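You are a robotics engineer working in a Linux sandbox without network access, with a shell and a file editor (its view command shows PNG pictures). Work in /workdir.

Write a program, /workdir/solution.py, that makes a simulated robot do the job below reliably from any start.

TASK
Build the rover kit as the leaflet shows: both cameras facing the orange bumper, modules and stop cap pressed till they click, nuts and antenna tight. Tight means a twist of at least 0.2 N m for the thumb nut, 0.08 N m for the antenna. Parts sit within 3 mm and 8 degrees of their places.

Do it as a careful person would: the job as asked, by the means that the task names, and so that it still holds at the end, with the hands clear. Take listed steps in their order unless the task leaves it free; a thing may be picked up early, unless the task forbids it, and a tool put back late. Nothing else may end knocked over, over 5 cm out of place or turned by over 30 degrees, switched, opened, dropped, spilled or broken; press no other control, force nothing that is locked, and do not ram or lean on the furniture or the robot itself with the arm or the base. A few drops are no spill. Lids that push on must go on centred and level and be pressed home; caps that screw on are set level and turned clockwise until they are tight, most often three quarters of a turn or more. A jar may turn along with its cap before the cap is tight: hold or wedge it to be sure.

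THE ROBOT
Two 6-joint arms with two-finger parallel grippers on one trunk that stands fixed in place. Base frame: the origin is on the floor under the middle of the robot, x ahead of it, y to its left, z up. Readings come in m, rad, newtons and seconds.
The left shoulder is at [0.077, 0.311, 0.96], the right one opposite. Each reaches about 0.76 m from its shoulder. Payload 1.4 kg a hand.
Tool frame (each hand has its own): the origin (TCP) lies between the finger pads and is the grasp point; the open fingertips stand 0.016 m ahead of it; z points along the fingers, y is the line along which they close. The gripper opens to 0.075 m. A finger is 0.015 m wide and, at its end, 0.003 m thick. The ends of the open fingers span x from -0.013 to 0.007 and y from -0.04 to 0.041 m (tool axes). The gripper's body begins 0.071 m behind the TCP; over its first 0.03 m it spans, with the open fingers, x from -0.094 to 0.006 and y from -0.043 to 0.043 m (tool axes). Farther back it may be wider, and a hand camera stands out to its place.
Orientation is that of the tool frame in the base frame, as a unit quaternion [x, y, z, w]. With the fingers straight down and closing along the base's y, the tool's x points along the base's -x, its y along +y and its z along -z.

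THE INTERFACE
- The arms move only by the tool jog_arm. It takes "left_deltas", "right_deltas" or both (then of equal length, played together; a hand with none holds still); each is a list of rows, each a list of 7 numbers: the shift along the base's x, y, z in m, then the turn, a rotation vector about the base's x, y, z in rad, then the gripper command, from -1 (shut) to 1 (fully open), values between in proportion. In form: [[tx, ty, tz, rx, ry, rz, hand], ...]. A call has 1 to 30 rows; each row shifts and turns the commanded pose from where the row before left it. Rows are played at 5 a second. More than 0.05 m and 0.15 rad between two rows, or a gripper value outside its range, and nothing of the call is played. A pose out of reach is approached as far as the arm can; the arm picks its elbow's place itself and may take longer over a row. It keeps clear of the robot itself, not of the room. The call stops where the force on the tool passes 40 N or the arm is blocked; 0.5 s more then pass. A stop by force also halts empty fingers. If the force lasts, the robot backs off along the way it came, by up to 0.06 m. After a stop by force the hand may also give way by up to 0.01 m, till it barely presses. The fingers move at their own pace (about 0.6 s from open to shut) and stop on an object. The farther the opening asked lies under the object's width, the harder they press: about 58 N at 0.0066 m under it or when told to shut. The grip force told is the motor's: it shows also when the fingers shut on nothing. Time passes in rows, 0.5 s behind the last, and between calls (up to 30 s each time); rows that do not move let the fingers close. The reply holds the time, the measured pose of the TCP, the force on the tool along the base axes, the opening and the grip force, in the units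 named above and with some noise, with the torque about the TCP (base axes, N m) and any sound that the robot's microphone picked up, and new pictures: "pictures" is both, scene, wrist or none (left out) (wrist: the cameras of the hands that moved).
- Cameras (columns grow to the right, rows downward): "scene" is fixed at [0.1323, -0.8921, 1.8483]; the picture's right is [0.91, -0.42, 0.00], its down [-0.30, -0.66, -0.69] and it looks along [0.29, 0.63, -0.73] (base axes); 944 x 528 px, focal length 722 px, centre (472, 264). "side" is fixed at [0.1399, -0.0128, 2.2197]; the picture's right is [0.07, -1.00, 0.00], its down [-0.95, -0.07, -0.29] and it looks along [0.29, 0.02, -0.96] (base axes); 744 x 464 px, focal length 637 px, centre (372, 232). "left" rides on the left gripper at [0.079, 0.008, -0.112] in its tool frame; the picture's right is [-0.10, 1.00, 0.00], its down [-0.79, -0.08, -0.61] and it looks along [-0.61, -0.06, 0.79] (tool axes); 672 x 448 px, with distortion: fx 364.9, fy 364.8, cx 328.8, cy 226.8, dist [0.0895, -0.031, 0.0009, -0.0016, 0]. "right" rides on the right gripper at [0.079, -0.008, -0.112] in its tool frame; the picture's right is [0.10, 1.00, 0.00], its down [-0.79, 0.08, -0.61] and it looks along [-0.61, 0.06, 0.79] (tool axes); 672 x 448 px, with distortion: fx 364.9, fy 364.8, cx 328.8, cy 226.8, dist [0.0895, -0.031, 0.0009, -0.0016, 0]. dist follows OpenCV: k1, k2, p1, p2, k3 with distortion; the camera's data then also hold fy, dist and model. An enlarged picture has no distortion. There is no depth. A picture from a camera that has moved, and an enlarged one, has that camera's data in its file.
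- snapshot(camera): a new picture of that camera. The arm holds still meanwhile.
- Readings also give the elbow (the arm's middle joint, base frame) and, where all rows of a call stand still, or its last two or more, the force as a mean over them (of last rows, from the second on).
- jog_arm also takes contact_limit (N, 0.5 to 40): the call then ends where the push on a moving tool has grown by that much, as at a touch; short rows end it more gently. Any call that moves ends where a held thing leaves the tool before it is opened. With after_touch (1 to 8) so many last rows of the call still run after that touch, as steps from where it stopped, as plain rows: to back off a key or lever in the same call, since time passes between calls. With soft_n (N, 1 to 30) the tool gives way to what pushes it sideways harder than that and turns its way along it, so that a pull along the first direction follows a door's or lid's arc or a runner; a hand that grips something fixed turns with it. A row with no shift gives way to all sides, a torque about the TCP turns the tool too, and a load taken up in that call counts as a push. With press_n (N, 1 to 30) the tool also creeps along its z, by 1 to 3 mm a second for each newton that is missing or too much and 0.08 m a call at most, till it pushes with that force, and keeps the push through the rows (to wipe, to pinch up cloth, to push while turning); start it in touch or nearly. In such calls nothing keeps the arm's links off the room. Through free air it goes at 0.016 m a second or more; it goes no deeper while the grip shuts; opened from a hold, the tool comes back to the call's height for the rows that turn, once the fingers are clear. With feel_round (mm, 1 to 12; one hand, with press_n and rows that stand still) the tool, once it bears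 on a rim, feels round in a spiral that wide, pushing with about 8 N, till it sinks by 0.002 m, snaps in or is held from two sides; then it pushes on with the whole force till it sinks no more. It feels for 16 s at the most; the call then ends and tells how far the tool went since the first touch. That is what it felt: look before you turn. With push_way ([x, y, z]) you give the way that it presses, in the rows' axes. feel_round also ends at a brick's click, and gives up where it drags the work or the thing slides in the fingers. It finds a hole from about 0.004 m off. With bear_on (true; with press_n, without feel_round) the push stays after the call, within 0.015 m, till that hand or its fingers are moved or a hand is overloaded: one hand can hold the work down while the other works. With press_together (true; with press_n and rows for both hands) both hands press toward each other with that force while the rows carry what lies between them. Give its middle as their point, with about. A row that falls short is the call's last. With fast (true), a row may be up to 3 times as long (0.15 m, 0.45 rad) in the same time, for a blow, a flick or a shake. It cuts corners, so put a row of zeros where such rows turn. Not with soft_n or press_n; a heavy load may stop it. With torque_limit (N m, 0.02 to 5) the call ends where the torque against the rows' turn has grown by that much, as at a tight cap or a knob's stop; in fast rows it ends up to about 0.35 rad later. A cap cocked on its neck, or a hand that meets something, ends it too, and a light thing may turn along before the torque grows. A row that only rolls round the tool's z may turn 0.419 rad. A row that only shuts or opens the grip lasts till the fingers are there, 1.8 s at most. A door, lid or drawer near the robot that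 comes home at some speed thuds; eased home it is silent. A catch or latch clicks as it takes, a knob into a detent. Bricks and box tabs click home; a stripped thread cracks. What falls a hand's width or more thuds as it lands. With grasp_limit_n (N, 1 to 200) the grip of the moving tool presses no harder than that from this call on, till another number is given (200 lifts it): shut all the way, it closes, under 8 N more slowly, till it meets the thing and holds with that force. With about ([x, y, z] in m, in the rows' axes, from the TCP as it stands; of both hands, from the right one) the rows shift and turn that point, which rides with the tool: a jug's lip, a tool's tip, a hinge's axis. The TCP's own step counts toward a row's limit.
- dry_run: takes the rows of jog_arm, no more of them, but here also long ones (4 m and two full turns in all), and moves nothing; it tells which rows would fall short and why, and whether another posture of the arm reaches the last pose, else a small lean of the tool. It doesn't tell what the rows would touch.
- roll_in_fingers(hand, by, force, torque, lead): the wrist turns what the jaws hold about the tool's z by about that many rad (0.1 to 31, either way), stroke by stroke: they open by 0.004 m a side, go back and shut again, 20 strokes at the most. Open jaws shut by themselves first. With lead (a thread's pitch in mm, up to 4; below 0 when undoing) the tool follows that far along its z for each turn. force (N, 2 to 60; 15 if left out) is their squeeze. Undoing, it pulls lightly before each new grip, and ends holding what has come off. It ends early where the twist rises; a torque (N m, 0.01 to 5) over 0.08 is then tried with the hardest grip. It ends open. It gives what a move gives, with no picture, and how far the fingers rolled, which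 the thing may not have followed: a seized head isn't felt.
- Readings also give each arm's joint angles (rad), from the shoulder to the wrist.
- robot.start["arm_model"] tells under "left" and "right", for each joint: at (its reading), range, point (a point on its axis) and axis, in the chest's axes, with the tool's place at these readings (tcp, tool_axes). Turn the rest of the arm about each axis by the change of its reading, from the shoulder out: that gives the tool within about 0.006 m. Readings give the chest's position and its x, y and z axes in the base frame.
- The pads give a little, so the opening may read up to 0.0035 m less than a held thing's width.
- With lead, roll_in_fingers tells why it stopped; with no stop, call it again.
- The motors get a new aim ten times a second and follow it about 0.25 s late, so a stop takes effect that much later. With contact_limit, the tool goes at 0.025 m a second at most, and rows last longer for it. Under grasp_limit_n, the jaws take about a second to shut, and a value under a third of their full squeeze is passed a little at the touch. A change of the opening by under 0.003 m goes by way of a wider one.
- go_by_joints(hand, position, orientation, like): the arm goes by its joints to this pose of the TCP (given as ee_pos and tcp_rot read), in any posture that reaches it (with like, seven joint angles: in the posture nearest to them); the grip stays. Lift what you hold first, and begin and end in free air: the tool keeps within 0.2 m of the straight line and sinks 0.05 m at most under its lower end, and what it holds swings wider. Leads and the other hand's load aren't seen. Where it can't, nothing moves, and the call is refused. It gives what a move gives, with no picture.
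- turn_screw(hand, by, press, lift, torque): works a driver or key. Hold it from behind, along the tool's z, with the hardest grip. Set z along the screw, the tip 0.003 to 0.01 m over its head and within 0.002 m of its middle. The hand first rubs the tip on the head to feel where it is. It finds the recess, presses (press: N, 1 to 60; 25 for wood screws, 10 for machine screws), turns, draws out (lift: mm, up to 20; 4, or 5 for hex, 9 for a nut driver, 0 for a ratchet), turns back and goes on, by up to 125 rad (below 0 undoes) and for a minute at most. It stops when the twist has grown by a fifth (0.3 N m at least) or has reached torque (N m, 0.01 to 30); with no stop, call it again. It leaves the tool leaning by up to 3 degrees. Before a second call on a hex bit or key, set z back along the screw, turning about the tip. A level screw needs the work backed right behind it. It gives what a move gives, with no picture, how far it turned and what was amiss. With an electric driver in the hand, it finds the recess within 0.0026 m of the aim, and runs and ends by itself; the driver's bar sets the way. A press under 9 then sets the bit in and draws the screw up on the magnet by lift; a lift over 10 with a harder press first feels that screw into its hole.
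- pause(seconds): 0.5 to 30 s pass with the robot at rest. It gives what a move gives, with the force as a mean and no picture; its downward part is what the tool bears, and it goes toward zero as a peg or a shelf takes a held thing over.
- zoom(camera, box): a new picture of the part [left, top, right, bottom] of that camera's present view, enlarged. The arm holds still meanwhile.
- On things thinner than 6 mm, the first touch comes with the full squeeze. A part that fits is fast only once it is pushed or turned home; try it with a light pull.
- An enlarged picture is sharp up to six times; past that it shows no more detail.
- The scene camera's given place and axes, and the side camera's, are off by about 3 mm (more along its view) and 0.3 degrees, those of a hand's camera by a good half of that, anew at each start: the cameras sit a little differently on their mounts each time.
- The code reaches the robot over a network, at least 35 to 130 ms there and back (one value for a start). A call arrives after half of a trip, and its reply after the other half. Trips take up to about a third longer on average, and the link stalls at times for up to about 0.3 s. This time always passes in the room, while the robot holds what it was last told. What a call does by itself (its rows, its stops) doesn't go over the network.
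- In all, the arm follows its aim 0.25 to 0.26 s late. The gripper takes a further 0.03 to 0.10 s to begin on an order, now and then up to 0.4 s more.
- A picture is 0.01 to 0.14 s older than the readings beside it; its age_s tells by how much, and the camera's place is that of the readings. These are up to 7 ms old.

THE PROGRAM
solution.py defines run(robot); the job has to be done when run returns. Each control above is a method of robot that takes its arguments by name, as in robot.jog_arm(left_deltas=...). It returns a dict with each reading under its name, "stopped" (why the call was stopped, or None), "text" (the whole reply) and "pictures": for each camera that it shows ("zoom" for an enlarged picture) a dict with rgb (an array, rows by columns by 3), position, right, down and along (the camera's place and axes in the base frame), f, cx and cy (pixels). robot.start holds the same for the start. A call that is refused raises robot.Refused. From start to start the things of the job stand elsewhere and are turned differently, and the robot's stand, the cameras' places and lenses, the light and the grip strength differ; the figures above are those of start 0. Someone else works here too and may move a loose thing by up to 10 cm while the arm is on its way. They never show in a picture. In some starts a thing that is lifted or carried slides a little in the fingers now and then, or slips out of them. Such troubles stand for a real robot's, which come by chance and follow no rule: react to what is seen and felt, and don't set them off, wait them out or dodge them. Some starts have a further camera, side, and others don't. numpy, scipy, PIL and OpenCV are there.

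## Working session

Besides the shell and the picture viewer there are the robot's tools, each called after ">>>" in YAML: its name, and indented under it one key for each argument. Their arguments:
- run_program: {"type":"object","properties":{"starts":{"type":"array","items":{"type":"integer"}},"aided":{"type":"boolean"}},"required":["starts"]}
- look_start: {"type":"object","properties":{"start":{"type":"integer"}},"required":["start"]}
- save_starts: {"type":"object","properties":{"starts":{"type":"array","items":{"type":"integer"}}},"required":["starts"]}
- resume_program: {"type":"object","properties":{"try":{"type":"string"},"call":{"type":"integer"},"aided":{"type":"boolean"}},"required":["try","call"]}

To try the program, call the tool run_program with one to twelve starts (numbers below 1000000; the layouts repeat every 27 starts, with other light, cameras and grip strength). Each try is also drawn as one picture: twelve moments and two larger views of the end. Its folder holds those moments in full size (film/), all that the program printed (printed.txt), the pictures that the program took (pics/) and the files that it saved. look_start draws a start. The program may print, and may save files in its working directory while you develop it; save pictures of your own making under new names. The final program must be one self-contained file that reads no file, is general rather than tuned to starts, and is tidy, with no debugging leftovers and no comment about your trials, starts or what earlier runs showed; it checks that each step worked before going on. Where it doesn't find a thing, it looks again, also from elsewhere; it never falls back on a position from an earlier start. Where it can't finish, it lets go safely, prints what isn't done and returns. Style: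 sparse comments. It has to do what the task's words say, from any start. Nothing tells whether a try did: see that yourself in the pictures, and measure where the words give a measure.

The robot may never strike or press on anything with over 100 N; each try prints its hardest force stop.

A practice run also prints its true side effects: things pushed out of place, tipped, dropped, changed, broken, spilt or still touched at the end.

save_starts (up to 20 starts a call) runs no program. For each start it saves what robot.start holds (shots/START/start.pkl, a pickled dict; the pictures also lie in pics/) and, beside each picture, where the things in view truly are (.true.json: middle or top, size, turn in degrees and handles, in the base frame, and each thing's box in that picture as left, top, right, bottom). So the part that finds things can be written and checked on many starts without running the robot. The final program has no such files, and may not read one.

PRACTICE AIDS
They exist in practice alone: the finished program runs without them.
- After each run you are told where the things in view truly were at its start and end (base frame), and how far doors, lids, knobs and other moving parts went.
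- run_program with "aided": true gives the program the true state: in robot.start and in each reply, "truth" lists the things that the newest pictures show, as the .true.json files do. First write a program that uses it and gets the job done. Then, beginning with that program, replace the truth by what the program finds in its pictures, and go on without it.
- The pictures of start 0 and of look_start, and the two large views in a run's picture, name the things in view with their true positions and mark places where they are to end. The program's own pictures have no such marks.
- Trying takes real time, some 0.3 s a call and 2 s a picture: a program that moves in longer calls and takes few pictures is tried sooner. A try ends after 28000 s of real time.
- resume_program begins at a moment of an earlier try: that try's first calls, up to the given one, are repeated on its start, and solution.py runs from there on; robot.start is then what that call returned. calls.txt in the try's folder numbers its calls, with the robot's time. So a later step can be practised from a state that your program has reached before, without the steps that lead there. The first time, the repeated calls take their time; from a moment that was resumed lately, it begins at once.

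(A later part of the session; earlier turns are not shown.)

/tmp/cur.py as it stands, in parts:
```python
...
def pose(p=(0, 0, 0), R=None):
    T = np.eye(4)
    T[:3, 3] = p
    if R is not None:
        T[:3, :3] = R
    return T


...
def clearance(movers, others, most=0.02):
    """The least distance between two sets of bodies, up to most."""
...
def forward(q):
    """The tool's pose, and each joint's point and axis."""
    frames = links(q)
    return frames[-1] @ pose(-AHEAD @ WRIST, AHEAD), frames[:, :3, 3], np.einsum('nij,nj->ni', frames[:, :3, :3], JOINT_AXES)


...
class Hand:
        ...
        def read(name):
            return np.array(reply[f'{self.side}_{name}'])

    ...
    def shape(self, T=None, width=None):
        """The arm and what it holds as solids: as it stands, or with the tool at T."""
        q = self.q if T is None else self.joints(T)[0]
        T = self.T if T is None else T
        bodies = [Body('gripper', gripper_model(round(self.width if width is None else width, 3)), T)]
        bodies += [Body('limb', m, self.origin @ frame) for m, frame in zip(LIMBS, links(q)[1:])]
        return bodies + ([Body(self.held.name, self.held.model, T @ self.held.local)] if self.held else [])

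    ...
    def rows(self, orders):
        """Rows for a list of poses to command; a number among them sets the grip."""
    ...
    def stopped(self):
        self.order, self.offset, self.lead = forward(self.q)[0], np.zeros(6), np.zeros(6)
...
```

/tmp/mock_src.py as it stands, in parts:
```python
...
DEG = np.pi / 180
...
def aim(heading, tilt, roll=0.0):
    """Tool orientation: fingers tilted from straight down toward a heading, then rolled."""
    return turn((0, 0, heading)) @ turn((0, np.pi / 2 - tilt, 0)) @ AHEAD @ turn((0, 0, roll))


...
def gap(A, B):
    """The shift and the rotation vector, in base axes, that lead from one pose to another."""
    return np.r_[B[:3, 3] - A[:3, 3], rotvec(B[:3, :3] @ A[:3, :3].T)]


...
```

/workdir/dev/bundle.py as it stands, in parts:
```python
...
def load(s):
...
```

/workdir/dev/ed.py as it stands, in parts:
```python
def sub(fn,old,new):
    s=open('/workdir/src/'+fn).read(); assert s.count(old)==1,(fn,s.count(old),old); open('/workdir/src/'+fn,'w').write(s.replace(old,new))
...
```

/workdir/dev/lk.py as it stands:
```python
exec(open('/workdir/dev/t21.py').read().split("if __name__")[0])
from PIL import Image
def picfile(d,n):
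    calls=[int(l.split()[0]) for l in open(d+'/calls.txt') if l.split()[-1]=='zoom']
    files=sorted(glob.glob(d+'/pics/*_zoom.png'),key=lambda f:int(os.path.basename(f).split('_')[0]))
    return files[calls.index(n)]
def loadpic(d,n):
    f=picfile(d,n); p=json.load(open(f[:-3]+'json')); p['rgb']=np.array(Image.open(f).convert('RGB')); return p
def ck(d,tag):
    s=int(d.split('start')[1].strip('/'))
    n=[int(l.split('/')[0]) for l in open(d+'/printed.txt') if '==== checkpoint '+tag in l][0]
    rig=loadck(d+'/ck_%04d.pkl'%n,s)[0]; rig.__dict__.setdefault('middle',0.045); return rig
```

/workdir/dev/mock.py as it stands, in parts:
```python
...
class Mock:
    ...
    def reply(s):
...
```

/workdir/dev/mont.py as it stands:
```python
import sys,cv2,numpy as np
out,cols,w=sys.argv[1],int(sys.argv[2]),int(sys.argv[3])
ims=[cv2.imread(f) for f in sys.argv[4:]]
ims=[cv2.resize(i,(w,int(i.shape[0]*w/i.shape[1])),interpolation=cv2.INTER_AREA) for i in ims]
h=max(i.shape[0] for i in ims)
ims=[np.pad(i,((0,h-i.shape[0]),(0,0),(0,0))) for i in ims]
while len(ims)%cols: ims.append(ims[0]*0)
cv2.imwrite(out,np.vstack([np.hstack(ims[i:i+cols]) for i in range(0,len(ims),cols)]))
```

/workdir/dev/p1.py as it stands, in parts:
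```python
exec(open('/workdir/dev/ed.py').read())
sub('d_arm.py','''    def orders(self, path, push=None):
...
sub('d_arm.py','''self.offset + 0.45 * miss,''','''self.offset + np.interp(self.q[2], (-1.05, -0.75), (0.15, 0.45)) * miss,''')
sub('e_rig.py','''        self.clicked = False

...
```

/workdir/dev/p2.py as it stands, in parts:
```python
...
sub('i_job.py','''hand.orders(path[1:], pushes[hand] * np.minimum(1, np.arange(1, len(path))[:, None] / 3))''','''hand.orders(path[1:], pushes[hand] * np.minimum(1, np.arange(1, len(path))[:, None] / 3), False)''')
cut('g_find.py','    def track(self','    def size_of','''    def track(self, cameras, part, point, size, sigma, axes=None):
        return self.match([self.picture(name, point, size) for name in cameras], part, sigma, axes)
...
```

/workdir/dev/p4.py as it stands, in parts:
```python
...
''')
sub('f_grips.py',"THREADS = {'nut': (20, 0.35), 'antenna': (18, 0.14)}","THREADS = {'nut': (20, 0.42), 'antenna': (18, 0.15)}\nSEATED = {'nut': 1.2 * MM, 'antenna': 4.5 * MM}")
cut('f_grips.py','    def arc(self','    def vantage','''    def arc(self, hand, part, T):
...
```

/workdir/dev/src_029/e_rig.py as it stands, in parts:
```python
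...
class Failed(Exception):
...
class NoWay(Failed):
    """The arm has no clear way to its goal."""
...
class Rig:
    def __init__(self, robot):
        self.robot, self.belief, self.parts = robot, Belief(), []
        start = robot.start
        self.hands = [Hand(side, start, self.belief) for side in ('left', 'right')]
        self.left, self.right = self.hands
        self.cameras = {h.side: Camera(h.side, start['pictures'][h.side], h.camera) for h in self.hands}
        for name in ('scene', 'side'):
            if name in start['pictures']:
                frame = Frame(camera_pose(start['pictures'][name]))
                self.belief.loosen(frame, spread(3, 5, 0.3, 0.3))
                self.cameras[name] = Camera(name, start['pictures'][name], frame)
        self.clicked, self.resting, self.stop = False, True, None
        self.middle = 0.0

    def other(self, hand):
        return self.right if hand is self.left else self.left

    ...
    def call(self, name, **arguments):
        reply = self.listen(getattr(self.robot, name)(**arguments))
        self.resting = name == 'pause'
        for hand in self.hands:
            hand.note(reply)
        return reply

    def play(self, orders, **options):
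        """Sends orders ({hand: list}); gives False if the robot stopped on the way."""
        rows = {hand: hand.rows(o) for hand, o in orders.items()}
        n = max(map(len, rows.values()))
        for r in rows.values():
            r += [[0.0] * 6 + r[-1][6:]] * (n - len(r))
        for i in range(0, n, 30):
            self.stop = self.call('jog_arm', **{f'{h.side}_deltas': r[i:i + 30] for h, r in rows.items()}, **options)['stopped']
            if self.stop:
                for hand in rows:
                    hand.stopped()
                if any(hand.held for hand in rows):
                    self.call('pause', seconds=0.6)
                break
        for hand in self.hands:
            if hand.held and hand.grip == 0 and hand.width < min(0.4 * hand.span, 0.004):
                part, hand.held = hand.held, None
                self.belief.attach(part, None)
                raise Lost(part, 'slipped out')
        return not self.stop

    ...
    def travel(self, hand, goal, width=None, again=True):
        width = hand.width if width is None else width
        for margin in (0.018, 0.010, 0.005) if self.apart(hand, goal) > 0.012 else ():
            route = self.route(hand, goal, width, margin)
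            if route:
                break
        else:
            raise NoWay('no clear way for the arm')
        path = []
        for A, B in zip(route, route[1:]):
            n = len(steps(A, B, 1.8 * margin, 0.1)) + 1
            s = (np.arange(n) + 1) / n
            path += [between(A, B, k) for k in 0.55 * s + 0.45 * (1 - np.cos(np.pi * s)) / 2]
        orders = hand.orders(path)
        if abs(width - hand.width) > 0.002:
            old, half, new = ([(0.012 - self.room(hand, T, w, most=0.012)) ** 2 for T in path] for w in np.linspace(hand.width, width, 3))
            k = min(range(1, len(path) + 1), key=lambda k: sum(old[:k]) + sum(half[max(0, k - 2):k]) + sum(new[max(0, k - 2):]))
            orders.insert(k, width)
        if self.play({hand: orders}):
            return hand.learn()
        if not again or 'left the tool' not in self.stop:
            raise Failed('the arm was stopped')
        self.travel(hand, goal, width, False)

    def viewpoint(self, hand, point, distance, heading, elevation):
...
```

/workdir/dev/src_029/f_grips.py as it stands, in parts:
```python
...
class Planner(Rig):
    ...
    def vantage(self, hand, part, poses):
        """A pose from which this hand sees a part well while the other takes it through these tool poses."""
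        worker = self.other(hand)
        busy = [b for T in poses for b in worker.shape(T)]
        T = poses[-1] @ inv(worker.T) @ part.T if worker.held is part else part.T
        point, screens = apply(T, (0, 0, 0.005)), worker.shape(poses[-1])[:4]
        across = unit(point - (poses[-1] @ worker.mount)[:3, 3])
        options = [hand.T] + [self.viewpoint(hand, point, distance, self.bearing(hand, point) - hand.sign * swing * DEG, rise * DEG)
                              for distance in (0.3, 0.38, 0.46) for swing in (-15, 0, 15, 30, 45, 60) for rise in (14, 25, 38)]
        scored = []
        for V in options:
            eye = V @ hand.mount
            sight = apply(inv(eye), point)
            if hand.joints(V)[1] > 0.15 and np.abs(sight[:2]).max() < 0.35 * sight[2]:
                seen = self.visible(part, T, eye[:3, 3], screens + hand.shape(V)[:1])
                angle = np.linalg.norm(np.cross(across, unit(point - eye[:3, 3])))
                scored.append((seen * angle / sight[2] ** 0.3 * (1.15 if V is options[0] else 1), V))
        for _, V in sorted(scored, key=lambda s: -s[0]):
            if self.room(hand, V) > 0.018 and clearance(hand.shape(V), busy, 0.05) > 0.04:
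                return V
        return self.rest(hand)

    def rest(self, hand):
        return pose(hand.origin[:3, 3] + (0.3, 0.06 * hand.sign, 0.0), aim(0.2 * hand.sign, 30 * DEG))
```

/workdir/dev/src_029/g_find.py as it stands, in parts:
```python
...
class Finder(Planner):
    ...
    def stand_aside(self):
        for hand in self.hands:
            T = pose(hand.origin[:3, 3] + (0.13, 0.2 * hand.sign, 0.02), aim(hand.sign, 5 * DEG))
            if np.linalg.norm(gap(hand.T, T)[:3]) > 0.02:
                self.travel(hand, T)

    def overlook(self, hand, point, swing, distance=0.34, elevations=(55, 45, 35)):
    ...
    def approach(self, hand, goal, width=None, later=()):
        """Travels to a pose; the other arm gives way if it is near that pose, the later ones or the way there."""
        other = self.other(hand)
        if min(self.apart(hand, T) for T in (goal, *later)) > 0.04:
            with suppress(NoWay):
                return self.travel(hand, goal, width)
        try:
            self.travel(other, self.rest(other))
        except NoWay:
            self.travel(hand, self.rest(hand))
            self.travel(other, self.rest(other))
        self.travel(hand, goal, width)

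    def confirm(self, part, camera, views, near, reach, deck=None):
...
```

```bash
cd /workdir; cat > dev/t63.py <<'EOF'
exec(open('/workdir/dev/t47.py').read().split("if __name__")[0])
X=[];Y=[]
for d in sorted(glob.glob('/workdir/runs/029_*')):
    L=pickle.load(open(d+'/log.pkl','rb'))
    for side in ('left','right'):
        S=[e for e in L if e['side']==side]
        def need(e): return e['offset']+gap(forward(e['aimed'])[0],forward(e['q'])[0])
        for i,e in enumerate(S):
            if not e['ok']:
                b=[x for x in S[:i] if x['push'] is None and x['ok']][-2:]; a=[x for x in S[i+1:i+5] if x['push'] is None and x['ok']][:2]
                if a and b: X.append(np.mean([need(x) for x in b],0)); Y.append(np.mean([need(x) for x in a],0))
        N=np.array([need(x) for x in S if x['push'] is None and x['ok']])
        if len(N): print(d[-8:],side,'need mean',mm(N.mean(0)),'| max',mm(np.abs(N).max(0)))
X=np.array(X);Y=np.array(Y); print(len(X))
for k in range(6): print(k,'slope %.2f'%(X[:,k]@Y[:,k]/(X[:,k]@X[:,k])),'sd before %.1f after %.1f diff %.1f'%tuple(1000*np.sqrt((v**2).mean()) for v in(X[:,k],Y[:,k],Y[:,k]-X[:,k])))
EOF
python3 dev/t63.py; cat src/c_vision.py
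```

```text
start101 left need mean -1.5 1.0 -1.6 0.1 0.1 0.1 | max 5.3 3.4 5.8 0.5 0.7 0.4
start101 right need mean 3.9 -17.9 10.6 -0.1 2.2 -1.2 | max 10.7 42.7 26.4 1.2 5.5 3.5
start104 left need mean -0.9 -0.5 -2.3 0.1 0.2 -0.1 | max 4.6 5.3 12.6 0.7 1.6 0.6
start104 right need mean -0.4 -0.5 -1.1 -0.1 0.2 0.0 | max 3.1 4.3 5.3 0.5 0.8 0.4
start113 left need mean -0.2 0.2 -1.4 0.0 0.2 -0.0 | max 1.6 1.5 2.8 0.2 0.4 0.3
start113 right need mean -0.5 -0.2 -0.6 -0.1 -0.0 -0.1 | max 0.5 0.2 0.6 0.1 0.0 0.1
_start65 left need mean -1.9 0.8 -1.3 0.1 0.3 0.1 | max 5.9 6.4 7.9 0.7 0.9 0.8
_start65 right need mean -0.2 -0.3 -2.0 0.1 0.2 0.2 | max 2.8 4.8 10.5 0.4 0.9 0.7
_start67 left need mean -1.2 0.4 0.4 -0.0 0.1 0.1 | max 3.7 2.8 8.3 0.6 0.8 0.4
_start67 right need mean -0.4 0.6 -0.5 -0.0 0.1 0.2 | max 1.9 5.4 7.7 0.3 0.8 0.6
_start73 left need mean -0.1 -0.1 -0.6 0.1 0.1 -0.0 | max 2.3 2.4 7.0 0.5 0.7 0.5
_start73 right need mean -5.2 -0.9 -9.7 -0.5 1.6 0.1 | max 14.5 3.6 30.1 1.5 4.5 0.8
_start75 left need mean 0.0 1.2 -0.3 0.1 0.1 0.0 | max 2.7 3.8 5.4 0.6 0.7 0.5
_start75 right need mean -0.7 0.2 -1.0 0.0 0.1 0.2 | max 3.1 3.2 11.2 0.6 0.6 0.5
_start78 left need mean -0.5 0.5 -0.9 -0.0 0.2 0.0 | max 3.6 2.7 4.1 0.4 0.7 0.7
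_start78 right need mean -0.6 0.1 -1.2 -0.1 0.2 0.2 | max 4.8 2.6 5.7 0.6 0.8 0.5
_start79 left need mean -0.1 0.2 -0.7 0.1 0.1 0.0 | max 2.7 2.8 6.4 0.8 0.7 0.9
_start79 right need mean 0.4 0.6 -1.6 -0.1 0.0 0.1 | max 3.8 3.9 10.1 0.4 0.9 0.7
_start80 left need mean -0.8 0.5 -0.1 0.2 0.0 -0.0 | max 3.1 3.7 5.9 0.7 0.8 0.3
_start80 right need mean 1.5 -0.8 -0.6 -0.1 0.1 0.1 | max 10.8 5.8 6.3 0.6 0.8 0.9
_start85 left need mean -0.7 -0.2 -0.4 0.0 0.2 0.0 | max 3.5 2.2 5.5 0.5 0.7 0.5
_start85 right need mean -0.6 -0.3 -1.3 -0.0 0.1 0.1 | max 2.2 1.1 6.8 0.2 0.6 0.2
_start99 left need mean -0.2 -0.9 -0.5 0.0 0.1 0.0 | max 3.0 4.4 3.8 0.7 0.7 0.8
_start99 right need mean -1.1 0.3 -0.0 -0.1 0.2 0.0 | max 4.4 2.5 9.6 1.2 2.0 0.5
68
0 slope -0.03 sd before 2.3 after 0.6 diff 2.5
1 slope 0.11 sd before 2.1 after 0.9 diff 2.0
2 slope -0.03 sd before 2.7 after 1.2 diff 3.0
3 slope -0.17 sd before 3.4 after 2.3 diff 4.6
4 slope -0.05 sd before 5.0 after 3.3 diff 6.2
5 slope 0.26 sd before 5.5 after 4.5 diff 5.9
# ---------------------------------------------------------------- pictures and fitting

def camera_pose(pic):
    u, _, vt = np.linalg.svd(np.c_[pic['right'], pic['down'], pic['along']])
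    return pose(pic['position'], u @ vt)


class View:
    """An enlarged picture (these have no distortion), and the frame of the camera that took it."""

    def __init__(self, pic, frame, gain=1.0):
        self.frame, self.f, self.rgb = frame, float(pic['f']), pic['rgb']
        self.centre = np.array([pic['cx'], pic['cy']]) - 0.5
        self.size = np.array(self.rgb.shape[1::-1])
        self.image = cv2.GaussianBlur(np.float32(self.rgb * np.float32(gain)), (0, 0), 0.6)
        self.slopes = {}

    def balance(self):
        """The gain that gives the bench its usual colour, or None if too little of it shows."""
        grid = np.stack(np.meshgrid(np.linspace(0.42, 0.8, 40), np.linspace(-0.5, 0.45, 90), [BENCH]), -1).reshape(-1, 3)
        uv, z = self.project(grid)
        uv = uv[self.inside(uv) & (z > 0.05)]
        if len(uv) < 300:
            return None
        rgb = sample(self.image, uv[None])[0]
        t = tone_of(rgb)
        green, warm = t[:, 1] - (t[:, 0] + t[:, 2]) / 2, t[:, 0] - t[:, 2]
        bench = (green > 0.05) & (green < 0.3) & (t.mean(1) > 4.3)
        bench &= max((np.abs(warm - w) < 0.1 for w in np.arange(-0.5, 0.8, 0.02)), key=lambda like: (like & bench).sum())
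        return (np.array(GREEN) / np.median(rgb[bench], 0)).astype(np.float32) if bench.sum() > 150 else None

    def project(self, X):
        c = apply(inv(self.frame.T), X)
        return self.f * c[..., :2] / np.maximum(c[..., 2:], 1e-3) + self.centre, c[..., 2]

    def rays(self, uv):
        return unit(np.c_[(uv - self.centre) / self.f, np.ones(len(uv))]) @ self.frame.T[:3, :3].T

    def inside(self, uv):
        return ((uv > 3) & (uv < self.size - 4)).all(-1)

    def slope(self, blur):
        if blur not in self.slopes:
            soft = cv2.GaussianBlur(tone_of(self.image), (0, 0), blur)
            self.slopes[blur] = [blur * 2.5 * g for g in np.gradient(soft, axis=(1, 0))]
        return self.slopes[blur]


def sample(image, uv):
    uv = uv.astype(np.float32)
    return cv2.remap(image, uv[..., 0], uv[..., 1], cv2.INTER_LINEAR, borderMode=cv2.BORDER_REPLICATE)


def hue_first(d):
    """A difference of tones with its brightness, which shading changes, played down."""
    return d - 0.55 * d.mean(-1, keepdims=True)


def strength(step, expect):
    """From 0 to 1: how well steps of tone across edges agree with the expected ones."""
    size = np.linalg.norm(step, axis=-1)
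    sure = np.clip((np.linalg.norm(expect, axis=-1) - 0.15) / 0.25, 0, 1)
    agree = np.clip(0.3 + (unit(hue_first(step)) * unit(expect)).sum(-1), 0.03, 1)
    return size ** 2 / (size ** 2 + (0.12 + 0.2 * sure) ** 2) * (0.6 * (1 - sure) + sure * agree)


class Edges:
    """The visible edge points of one body in one view."""

    def __init__(self, view, body, scene, gap=4.0):
        self.view, self.body = view, body
        T, eye = body.T, view.frame.T[:3, 3]
        P, W = body.model.outline(apply(inv(T), eye))
        X = apply(T, P)
        uv, z = view.project(X)
        along = view.project(X + MM * W @ T[:3, :3].T)[0] - uv
        scale = view.f * MM / np.maximum(z, 1e-3)
        length = np.linalg.norm(along, axis=1)
        keep = (z > 0.03) & view.inside(uv) & (length > 0.15 * scale)
        share = np.cumsum(np.where(keep, np.minimum(1, 2 * length / gap), 0))
        keep &= np.diff(np.floor(np.r_[0, share + 1e-6])) > 0
        self.points = P[keep]
        if not keep.any():
            return
        uv, scale, along = uv[keep], scale[keep], unit(along[keep])
        normal = along[:, ::-1] * (-1, 1)
        others = [b for b in scene if b is not body] + [body]
        seen = cast(others, eye, view.rays(uv), 0.25 * MM)[0] > np.linalg.norm(X[keep] - eye, axis=1) - 0.2 * MM
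        self.points, uv, self.normal, self.scale = self.points[seen], uv[seen], normal[seen], scale[seen]
        aside = self.normal * np.maximum(1.0, 0.6 * self.scale)[:, None]
        rays = view.rays(np.vstack([uv - aside, uv + aside]))
        _, tone, which = cast(others, eye, rays)
        ground = eye + rays * ((BENCH - eye[2]) / np.minimum(rays[:, 2], -1e-6))[:, None]
        tone[(which < 0) & (ground[:, 0] > 0.4) & (ground[:, 0] < 0.8)] = tone_of(np.array(GREEN))
        n = len(uv)
        self.expect = hue_first(np.nan_to_num(tone[n:] - tone[:n]))
        self.border = which[:n] != which[n:]

    def __len__(self):
        return len(self.points)

    def place(self):
        return self.view.project(apply(self.body.T, self.points))[0]

    def jacobian(self):
        """How the points move in the picture with a twist of the body: n x 2 x 6."""
        T = inv(self.view.frame.T) @ self.body.T
        c = apply(T, self.points)
        a = self.view.f / c[:, 2, None, None] * (T[:2, :3] - (c[:, :2] / c[:, 2:])[:, :, None] * T[2, :3])
        return np.concatenate([a, np.cross(self.points[:, None], a)], axis=2)

    def measure(self, reach):
        """Notes the likeliest edges within reach pixels across each point."""
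        self.start = self.place()
        s = np.arange(-reach - 2, reach + 3.0)
        line = self.start[:, None] + s[:, None] * self.normal[:, None]
        along = (self.normal[:, ::-1] * (1, -1))[:, None]
        rgb = sum(sample(self.view.image, line + k * along) for k in (-1.5, 0, 1.5)) / 3
        tone = tone_of(rgb)
        good = strength(tone[:, 2:] - tone[:, :-2], self.expect[:, None] * 0.999)[:, 1:-1]
        rise = np.linalg.norm(rgb[:, 2:] - rgb[:, :-2], axis=2)
        a, b, c = rise[:, :-2], rise[:, 1:-1], rise[:, 2:]
        good = np.where((b >= a) & (b > c) & self.view.inside(line[:, 2:-2]), good, 0)
        where = s[2:-2] + 0.5 * (a - c) / np.minimum(a - 2 * b + c, -1e-6)
        best = np.argsort(-good, axis=1)[:, :5]
        self.found, self.good = np.take_along_axis(where, best, 1), np.take_along_axis(good, best, 1)

    def match(self, slack):
        """Offsets to the measured edges, how far each is believed, and their noise."""
        noise = np.hypot(0.5, 0.25 * self.scale)
        d = self.found - ((self.place() - self.start) * self.normal).sum(1)[:, None]
        w = self.good * np.exp(-0.5 * np.minimum(d ** 2 / (noise ** 2 + slack ** 2)[:, None], 60))
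        total = w.sum(1)
        return (w * d).sum(1) / (total + 1e-12), total / (total + 0.12), noise

    def evidence(self, slack):
        """Information on the body's pose, capped for the errors that all of its edges share."""
        d, weight, noise = self.match(slack)
        J = (self.jacobian() * self.normal[:, :, None]).sum(1)
        w = 0.3 * weight / (noise ** 2 + 0.3 * slack ** 2)
        H, g = J.T @ (w[:, None] * J), J.T @ (w * d)
        middle = self.points.mean(0)
        sight = apply(inv(self.body.T), self.view.frame.T[:3, 3]) - middle
        size = np.ptp(self.points, axis=0).max() + 5 * MM
        bias = 0.06 * MM + 0.1 * MM / self.scale.mean()
        A = adjoint(pose(middle)) * np.r_[[bias] * 3, [2 * bias / size] * 3]
        depth = np.r_[sight, 0, 0, 0] * 2 * bias / size
        cap = np.linalg.inv(np.eye(6) + H @ (A @ A.T + np.outer(depth, depth)))
        return cap @ H, cap @ g

    def support(self):
        return self.match(0.6)[1]


def search(belief, edges, tries=1200):
    """Coarse alignment: draws errors in the directions that show most, and keeps to the best."""
    stride = max(1, sum(map(len, edges)) // 250)
    moves = [e.jacobian()[::stride] @ belief.relative(e.body, e.view.frame) for e in edges]
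    total = sum(map(len, moves))
    J = np.concatenate(moves).reshape(2 * total, -1) / np.sqrt(total)
    size, ways = np.linalg.eigh(J @ belief.P @ J.T)
    main = np.flatnonzero(size > 1.2 ** 2)[-7:]
    if size[-1] < 2.5 ** 2:
        return np.zeros(len(belief.P))
    basis = belief.P @ J.T @ ways[:, main] / np.sqrt(size[main])
    moves = [m @ basis for m in moves]
    rng = np.random.default_rng(0)
    draws, width = 1.3 * rng.normal(size=(tries * len(main) // 6, len(main))), 1.0
    draws[0] = 0
    for _ in range(5):
        score = -0.002 * (draws ** 2).sum(1)
        for e, m in zip(edges, moves):
            normal = e.normal[::stride]
            reach = width * np.sqrt((m ** 2).sum((1, 2)).mean())
            blur = min((1.5, 2.5, 4.0, 6.0), key=lambda b: abs(b - reach / 5))
            uv = e.place()[::stride] + (draws @ m.reshape(-1, len(main)).T).reshape(len(draws), -1, 2)
            gx, gy = (sample(g, uv) for g in e.view.slope(blur))
            across = gx * normal[:, :1] + gy * normal[:, 1:]
            skew = np.abs(gx * normal[:, 1:] - gy * normal[:, :1]).sum(-1) / (np.abs(across).sum(-1) + 1e-3)
            score += (strength(across, e.expect[::stride]) / (1 + 4 * skew ** 2) * e.view.inside(uv)).sum(1) / total
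        best = draws[np.argsort(-score)[:12]]
        width *= 0.5
        n = 50 * len(main)
        draws = best[rng.integers(0, 12, n)] + rng.normal(size=(n, len(main))) * width * 0.6
        draws[:12] = best
    return basis @ best[0]


def fit(belief, views, bodies, scene, tries=1200):
    """Updates the belief so that the bodies' edges lie on those in the views; returns the edges."""
    def gather():
        return [e for e in (Edges(v, b, scene) for v in views for b in bodies) if len(e) > 5]

    edges = gather()
    if not edges:
        return []
    P, x = belief.P, search(belief, edges, tries)
    belief.nudge(x)
    for span in (8, 4):
        edges = gather() if x.any() else edges
        for e in edges:
            e.measure(span)
        maps = [belief.relative(e.body, e.view.frame) for e in edges]
        for slack in np.geomspace(span / 2.5, 0.4, 5):
            H, g = np.zeros_like(P), np.zeros(len(P))
            for e, A in zip(edges, maps):
                h, b = e.evidence(slack)
                H += A.T @ h @ A
                g += A.T @ b
            s = np.flatnonzero(np.diag(H))
            K = P[:, s] @ np.linalg.inv(np.eye(len(s)) + H[np.ix_(s, s)] @ P[np.ix_(s, s)])
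            step = K @ (g + H @ x)[s] - x
            belief.nudge(step)
            x = x + step
    P = P - K @ H[s] @ P
    belief.P = (P + P.T) / 2
    return edges


def support(edges, body=None):
    """The share of outline points that lie on an edge of the picture, and their number."""
    values = [e.support()[e.border] for e in edges if body is None or e.body is body]
    values = np.concatenate(values) if values else np.zeros(0)
    return (values.mean() if len(values) else 0.0), len(values)


def paint(view, body, scene):
    """How well the picture shows a body's colours where it should, from 0 to 1."""
    eye = view.frame.T[:3, 3]
    uv = view.project(apply(body.T, body.model.corners))[0]
    uv = np.stack(np.meshgrid(*np.linspace(uv.min(0), uv.max(0), 50).T), -1).reshape(-1, 2)
    uv = uv[view.inside(uv)]
    _, tone, which = cast([body] + [b for b in scene if b is not body], eye, view.rays(uv))
    own = (which >= 0) & (which < 100) & ~np.isnan(tone[:, 0])
    if own.sum() < 20:
        return 0.5
    d = hue_first(tone_of(sample(view.image, uv[None, own])[0]) - tone[own])
    return np.exp(-0.5 * (np.linalg.norm(d, axis=1) / 0.45) ** 4).mean()


class Camera:
    def __init__(self, name, pic, frame):
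        self.name, self.frame, self.f = name, frame, pic['f']
        self.centre, self.size = np.array([pic['cx'], pic['cy']]), np.array(pic['rgb'].shape[1::-1])
        self.dist, self.gain = pic.get('dist', (0, 0)), None

    def box(self, point, size):
        """The part of the picture that shows a ball of this size round a point."""
        c = apply(inv(self.frame.T), point)
        xy = c[:2] / max(c[2], 0.02)
        r = min(xy @ xy, 1.5)
        half = self.size / 2 / np.clip(self.size[1] * max(c[2], 0.02) / (self.f * size), 1, 6)
        uv = np.clip(self.centre + self.f * xy * (1 + self.dist[0] * r + self.dist[1] * r * r), half, self.size - half)
        return [int(round(x)) for x in (*(uv - half), *(uv + half))]


# ---------------------------------------------------------------- finding things on the bench

ROUND = ('short spacer', 'long spacer', 'nut', 'lidar', 'stop cap', 'antenna')
CELL = 2.5 * MM
PLAN = np.stack(np.meshgrid(np.arange(0.33, 0.88, CELL), np.arange(-0.64, 0.66, CELL), indexing='ij'), -1)

# colour, its tolerance in hue and brightness, the height, length and width (mm; no width: round) of its face, its foot
LOOKS = {
    'base': (BLACK, 0.10, 0.36, 45, 190, None, 0),
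    'plywood deck': (WOOD, 0.12, 0.3, 21, 185, None, 16),
    'top deck': (SLATE, 0.07, 0.18, 21, 185, None, 16),
    'rack': (WOOD, 0.14, 0.35, 8, 380, 48, 0),
    'battery': (YELLOW, 0.25, 0.35, 26, 70, 38, 0),
    'computer': (LEAF, 0.16, 0.45, 26, 76, 50, 0),
    'driver': (RED, 0.3, 0.45, 16, 50, 34, 0),
    'stereo camera': (SILVER, 0.045, 0.9, 26, 88, 24, 0),
    'lidar': (BLUE, 0.22, 0.45, 42, 48, None, 0),
    'stop cap': (RED, 0.3, 0.45, 20, 31, None, 0),
    'nut': (BRASS, 0.25, 0.45, 16, 26, None, 0),
    'short spacer': (BLUE, 0.25, 0.5, 28, 20, None, 0),
    'long spacer': (SILVER, 0.06, 0.5, 42, 20, None, 0),
    'antenna': (BLACK, 0.12, 0.35, 25, 18, None, 0),
    'mast': (WHITE, 0.06, 0.25, 100, 40, 22, 0),
}


def likeness(tone, name):
    colour, hue, light = LOOKS[name][:3]
    d = tone - tone_of(np.array(colour))
    level = d.mean(-1)
    return np.exp(-0.5 * (((d - level[..., None]) ** 2).sum(-1) / hue ** 2 + (level / light) ** 2))


def candidates(views, name, known, level, right, count=8):
    """Poses on a level surface where colour and outline suit the thing and no known part shows, best first."""
    height, long, wide, foot = LOOKS[name][3:]
    X = np.dstack([PLAN, np.full(PLAN.shape[:2], level + height * MM)])
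    like = np.zeros(PLAN.shape[:2], np.float32)
    for view in views:
        uv, z = view.project(X)
        seen = view.inside(uv) & (z > 0.05)
        like[seen] = likeness(tone_of(sample(view.image, uv)), name)[seen]
        seen &= like > 0.03
        eye, rays = view.frame.T[:3, 3], view.rays(uv[seen])
        like[seen] *= eye[2] + cast(known, eye, rays, -MM)[0] * np.minimum(rays[:, 2], -1e-6) < level + 2 * MM
    n = int((long / 2 + 30) * MM / CELL)
    a, b = np.mgrid[-n:n + 1, -n:n + 1] * CELL / MM
    yaws = np.radians(np.arange(-180, 0, 3 if name == 'rack' else 10) if wide else [-90])
    yaws = yaws[np.abs(yaws + np.pi / 2) < 0.5] if name == 'rack' else yaws
    scores = []
    for yaw in yaws:
        u, v = a * np.cos(yaw) + b * np.sin(yaw), b * np.cos(yaw) - a * np.sin(yaw)
        out = np.maximum(np.abs(u) - long / 2, np.abs(v) - wide / 2) if wide else np.hypot(u, v) - long / 2
        inner, ring = out < 0, (out > 2) & (out < 22)
        scores.append(cv2.filter2D(like.astype(np.float32), -1, (inner / inner.sum() - ring / ring.sum()).astype(np.float32)))
    best, at = np.max(scores, 0) * np.where((PLAN[..., 0] < 0.81) & (PLAN[..., 1] > right), 1, 0.3), np.argmax(scores, 0)
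    found = []
    for _ in range(count):
        i, j = np.unravel_index(np.argmax(best), best.shape)
        if best[i, j] < 0.06:
            break
        found.append(flat(*PLAN[i, j], level + foot * MM, yaws[at[i, j]]))
        best[np.linalg.norm(PLAN - PLAN[i, j], axis=2) < min(0.75 * long, 60) * MM] = 0
    return found
```

```bash
cd /workdir; for f in $(grep -l "left the tool" runs/0[12]*/printed.txt); do echo "== $f: $(grep -h 'Stopped:\|rover is built\|FAILED\|CRASH' $f | cut -c1-70 | tail -1)"; awk '/ grip w/{g=$1} /left the tool/{printf "   grip %s slip %s row %s %s; ", g,$1,$8,$9; k=1} k&&/slipped out/{printf "%s; ",$0} k&&/PLAN/{print $0; k=0} END{if(k)print ""}' $f | cut -c1-170; done; for f in runs/029_*/printed.txt; do echo $f $(grep -c "RECOVER" $f) $(grep "^the \|^no \|^there" $f | sort | uniq -c | tr '\n' ';'); done
```

```text
== runs/019_start1/printed.txt: 596/1174 FAILED the nut could not be fitted
   grip 371/627 slip 375/631 row 1 (right; 375/631 PLAN nut 0.10 0.8s
== runs/019_start12/printed.txt: 943/2077 FAILED the nut could not be fitted
   grip 579/1173 slip 671/1449 row 4 (right;    grip 675/1454 slip 679/1467 row 4 (right;    grip 682/1472 slip 710/1557 row 4 (right;    grip 715/1564 slip 817/1840 row 
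== runs/023_start4/printed.txt: 742/1420 FAILED (going on) the mast could not be fitted
   grip 88/138 slip 90/144 row 7 (left; the battery slipped out; 101/156 PLAN battery 1.00 left tilt 43 head 12 0.1s
== runs/024_start27/printed.txt: 
   grip 355/648 slip 356/650 row 4 (left; the computer slipped out; 365/664 PLAN computer 1.00 left tilt 44 head -57 0.1s
== runs/024_start33/printed.txt: 
   grip 462/826 slip 465/835 row 7 (right; the top deck slipped out; 474/849 PLAN top deck 0.96 right tilt 48 head 15 0.2s
== runs/024_start41/printed.txt: 
   grip 725/1351 slip 727/1355 row 7 (right; the nut slipped out; 834/1526 PLAN nut 0.51 right tilt 53 head 33 1.3s
== runs/025_start18/printed.txt: Stopped: the battery could not be fitted. Not done: battery, short spa
   grip 94/136 slip 97/143 row 9 (left; the battery slipped out; 108/155 PLAN battery 1.00 left tilt 42 head -24 0.1s
   grip 114/171 slip 117/182 row 11 (left; the battery slipped out; 
== runs/025_start19/printed.txt: Stopped: the nut could not be fitted. Not done: nut, nut, stop cap, li
   grip 261/430 slip 263/433 row 1 (right; 272/448 PLAN stereo camera 0.95 right tilt 44 head 98 0.3s
== runs/025_start21/printed.txt: The rover is built.
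   grip 349/703 slip 352/711 row 12 (left; the computer slipped out; 361/724 PLAN computer 0.73 left tilt 52 head -49 0.7s
   grip 367/744 slip 370/756 row 10 (left; the computer slipped out; 379/771 PLAN computer 0.25 left tilt 48 head -16 1.1s
== runs/029_start104/printed.txt: The rover is built.
   grip 517/707 slip 519/711 row 7 (left; the nut slipped out; 531/720 PLAN nut 0.53 left tilt 66 head 42 0.6s
   grip 559/765 slip 561/767 row 3 (left; the nut slipped out; 570/776 PLAN nut 1.00 left tilt 44 head -26 0.0s
== runs/029_start65/printed.txt: The rover is built.
   grip 290/398 slip 293/406 row 8 (right; the stereo camera slipped out; 311/434 PLAN stereo camera 0.25 right tilt 28 head 34 0.5s
== runs/029_start73/printed.txt: Stopped: the top deck could not be fitted. Not done: top deck, nut, nu
   grip 109/136 slip 110/138 row 4 (left; the battery slipped out; 119/150 PLAN battery 1.00 left tilt 44 head -20 0.0s
   grip 472/616 slip 474/619 row 3 (right; the top deck slipped out; 482/628 PLAN top deck 1.00 right tilt 44 head -8 0.0s
   grip 491/644 slip 493/646 row 3 (right; the top deck slipped out; 500/652 PLAN top deck 1.00 right tilt 44 head -10 0.0s
== runs/029_start80/printed.txt: The rover is built.
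   grip 775/1416 slip 777/1418 row 1 (right; 784/1425 PLAN nut 1.00 right tilt 44 head -8 0.0s
== runs/029_start85/printed.txt: Stopped: the stereo camera could not be fitted. Not done: stereo camer
   grip 263/346 slip 266/354 row 8 (right; the stereo camera slipped out; 278/374 PLAN stereo camera 0.10 0.4s
runs/029_start101/printed.txt 0 7 the long spacer is not to be made out in the fingers;
runs/029_start104/printed.txt 2 2 the nut slipped out;
runs/029_start113/printed.txt 0 7 no clear way for the arm;
runs/029_start65/printed.txt 2 1 the battery is not where it was; 1 the stereo camera slipped out;
runs/029_start67/printed.txt 1 1 the driver is not where it was;
runs/029_start73/printed.txt 3 4 no clear way for the arm; 1 the battery slipped out; 1 the top deck is not to be made out in the fingers; 2 the top deck slipped out;
runs/029_start75/printed.txt 0
runs/029_start78/printed.txt 0
runs/029_start79/printed.txt 0
runs/029_start80/printed.txt 2 1 the mast is not where it was; 1 the nut slipped out;
runs/029_start85/printed.txt 6 6 the stereo camera is out of reach; 1 the stereo camera slipped out;
runs/029_start99/printed.txt 0
```

```bash
cd /workdir; cat > /tmp/e1.py <<'EOF'
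exec(open('/workdir/dev/ed.py').read())
sub('e_rig.py',"""            self.stop = self.call('jog_arm', **{f'{h.side}_deltas': r[i:i + 30] for h, r in rows.items()}, **options)['stopped']
            if self.stop:
                for hand in rows:
                    hand.stopped()
                if any(hand.held for hand in rows):
""","""            reply = self.call('jog_arm', **{f'{h.side}_deltas': r[i:i + 30] for h, r in rows.items()}, **options)
            self.stop = reply['stopped'] or ''.join(line for line in reply['text'].splitlines() if 'out of reach' in line)
            if self.stop:
                for hand in self.hands:
                    if hand in rows or f'{hand.side} hand' in self.stop:
                        hand.stopped()
                if any(hand.held for hand in self.hands):
""")
sub('e_rig.py',"""        if not again or 'left the tool' not in self.stop:
            raise Failed('the arm was stopped')
        self.travel(hand, goal, width, False)
""","""        if 'out of reach' in self.stop and np.linalg.norm(gap(hand.T, goal)[:3]) < 0.012:
            return
        if not again or 'left the tool' not in self.stop:
            raise NoWay('the arm was stopped')
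        self.travel(hand, goal, width, False)
""")
sub('e_rig.py',"False, True, None","False, True, ''")
sub('f_grips.py',"""    def rest(self, hand):
        return pose(hand.origin[:3, 3] + (0.3, 0.06 * hand.sign, 0.0), aim(0.2 * hand.sign, 30 * DEG))
""","""    def rest(self, hand, poses=()):
        \"\"\"A pose to wait in while the other hand goes through these.\"\"\"
        T = pose(hand.origin[:3, 3] + (0.3, 0.06 * hand.sign, 0.0), aim(0.2 * hand.sign, 30 * DEG))
        busy = [b for G in poses for b in self.other(hand).shape(G)]
        return T if clearance(hand.shape(T), busy, 0.05) > 0.04 else self.aside(hand)

    def aside(self, hand):
        return pose(hand.origin[:3, 3] + (0.13, 0.2 * hand.sign, 0.02), aim(hand.sign, 5 * DEG))
""")
sub('f_grips.py',"        return self.rest(hand)\n","        return self.rest(hand, poses)\n")
sub('g_find.py',"""            T = pose(hand.origin[:3, 3] + (0.13, 0.2 * hand.sign, 0.02), aim(hand.sign, 5 * DEG))
            if np.linalg.norm(gap(hand.T, T)[:3]) > 0.02:
                self.travel(hand, T)
""","""            if np.linalg.norm(gap(hand.T, self.aside(hand))[:3]) > 0.02:
                self.approach(hand, self.aside(hand))
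""")
sub('g_find.py',"""        try:
            self.travel(other, self.rest(other))
        except NoWay:
            self.travel(hand, self.rest(hand))
            self.travel(other, self.rest(other))
""","""        rest = self.rest(other, (hand.T, goal, *later))
        try:
            self.travel(other, rest)
        except NoWay:
            self.travel(hand, self.rest(hand, [other.T]))
            self.travel(other, rest)
""")
EOF
python3 /tmp/e1.py; cat dev/t21.py | head -30; cat dev/mockall.sh dev/ms.sh; cat dev/e17.py; awk '/checkpoint 3/{f=1} f' runs/025_start18/printed.txt | cut -c1-150 | sed -n '28,50p'
```

```text
exec(open('/workdir/dev/dv.py').read())
exec(open('/workdir/dev/tail.py').read())
import os
np.set_printoptions(precision=1,suppress=True,linewidth=200)
def loadck(fn,s):
    class R: start=pickle.load(open(f'/workdir/shots/{s}/start.pkl','rb'))
    return restore(Builder,R(),base64.b85encode(open(fn,'rb').read()).decode())[0],R.start
if __name__=='__main__':
  for d in sys.argv[1:]:
    s=int(d.split('start')[1].strip('/')); f=sorted(glob.glob(d+'/ck_*.pkl'))
    if not f: continue
    rig,st=loadck(f[-1],s)
    for h in rig.hands:
        h.note(st); q=h.q; E=gap(h.origin@forward(q)[0],h.root.T@forward(q+sag(q)+h.flange.offsets)[0]); J=gap(forward(q)[0],forward(q+h.flange.offsets)[0])
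        print(d[5:],h.side[0],'off',h.flange.offsets/DEG,'root',gap(h.origin,h.root.T)*np.r_[[1000]*3,[1/DEG]*3],'joints@start',J[:3]*1000,'total',E[:3]*1000)
#!/bin/bash
# mockall.sh starts...
cd /workdir; cat src/[a-y]_*.py dev/tail.py dev/e16.py > /tmp/mock_src.py
export OMP_NUM_THREADS=1 OPENBLAS_NUM_THREADS=1 SRC=/tmp/mock_src.py
echo "$@" | tr ' ' '\n' | xargs -P 2 -I{} sh -c 'python3 dev/mock.py {} > /tmp/mock_{}.txt 2>&1'
#!/bin/bash
for s in "$@"; do echo "######## $s"; grep -E "====|PLAN|ARC|> |ELBOW|FAIL|CRASH|Error|reach|REACH|way|not " /tmp/mock_$s.txt | grep -v "checkpoint\|>>" | cut -c1-100 | sed -E 's/^[0-9]+\/[0-9]+ +//; s/ [0-9.]+s$//; s/PLAN [a-z ]+ ([01])/\1/; s/==== ([0-9]+) (...).*/| \1\2/; s/ELBOW (-?[0-9]+) .*\/(.*)/e\1(\2)/; s/left/l/; s/right/r/; s/ tilt / t/; s/ head / h/' | tr '\n' ' '; echo; done
def _st0(self):
    def lidar():
        p=self.named('lidar')
        if not self.rake(p):
            m=self.named('mast'); self.pick(self.right,m,m.T@inv(hold_for((0,0,85),90*DEG,32*DEG)),0.04); self.stow(m)
        say('lidar now',p.T[:3,3]*1000)
    def computer():
        p=self.named('computer'); goal=flat(0.56,0.06,0.99,-28*DEG)
        h=self.fetch(p,goal,0.02); self.set_down(h,p,Frame(self.home[1]))
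    def safe(f):
        def g():
            try: f()
            except Failed as e:
                say('FAILED',e)
                if any(h.held for h in self.hands): raise
        return g
    yield 'look round',self.survey
    yield 'face',lambda:self.face(self.named('stereo camera'))
    yield 'lidar',safe(lidar)
    yield 'base',lambda:self.place_base(-115,75)
    yield 'driver',lambda:self.install('driver')
    yield 'battery',lambda:self.install('battery')
    yield 'computer',safe(computer)
Builder.steps=_st0
129/193   track v[129] x4 all 0.69 base 0.73/601 batte 0.02/117 | moved 0.0 0.0 0.0 0.0 0.0 0.0
129/193   spot battery None False
132/209   track v[132] x4 all 0.69 base 0.77/409 top d 0.33/61 batte 0.49/108 | moved -4.3 6.6 -30.4 0.8 -6.5 2.1 | off -12.8 12.3 9.9 0.3 -7.5 2.4
135/214   track v[135] x4 all 0.66 base 0.70/341 top d 0.32/41 batte 0.52/69 | moved -0.3 5.9 -10.3 -1.2 -2.3 0.2 | off 0.0 5.8 -8.2 -1.2 -2.3 0.3
138/219   track v[138] x4 all 0.44 base 0.72/52 batte 0.02/117 | moved 0.0 0.0 0.0 0.0 0.0 0.0
138/219   spot battery left False
138/219 > FIND
142/219   confirm battery scene False at 553 59 830 yaw -113 | v140:0.28/100 v141:0.08/110 v142:0.37/75
148/226   confirm battery left False at 553 59 830 yaw -113 | v146:0.47/80 v147:0.17/40 v148:0.25/78
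152/230   confirm battery left False at 553 59 830 yaw -113 | v152:0.42/76
158/235   confirm battery left False at 553 59 830 yaw -113 | v156:0.47/96 v157:0.04/74 v158:0.04/42
161/240   confirm battery right False at 553 59 830 yaw -113 | 
166/245   confirm battery left False at 553 59 830 yaw -113 | v165:0.43/103 v166:0.21/81
169/249   confirm battery right False at 553 59 830 yaw -113 | 
172/252   confirm battery left False at 553 59 830 yaw -113 | 
177/258   confirm battery right False at 553 59 830 yaw -113 | v176:0.28/70 v177:0.18/88
183/263   confirm battery left False at 553 59 830 yaw -113 | v181:0.50/95 v182:0.13/56 v183:0.20/126
191/275   confirm battery scene False at 553 59 830 yaw -113 | v190:0.28/101 v191:0.40/73
the battery is not to be seen
191/275 > RECOVER
191/275 > REVIEW
196/275   confirm battery scene False at 553 59 830 yaw -113 | v195:0.28/99 v196:0.41/73
197/275   track v[197] x4 all 0.70 base 0.74/804 batte 0.30/170 | moved 0.0 0.0 0.0 0.0 0.0 0.0 | off -7.6 6.0 40.3 -0.5 -1.0 0.1
```

```bash
cd /workdir; python3 dev/mont.py /tmp/m.jpg 3 520 runs/029_start113/v0061.jpg runs/029_start113/v0089.jpg runs/029_start101/v0350.jpg $(python3 - <<'EOF'
exec(open('/workdir/dev/lk.py').read())
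print(picfile('/workdir/runs/029_start85',278),picfile('/workdir/runs/029_start85',237))
EOF
) runs/029_start80/end_right.jpg
```

```text
(no output)
```

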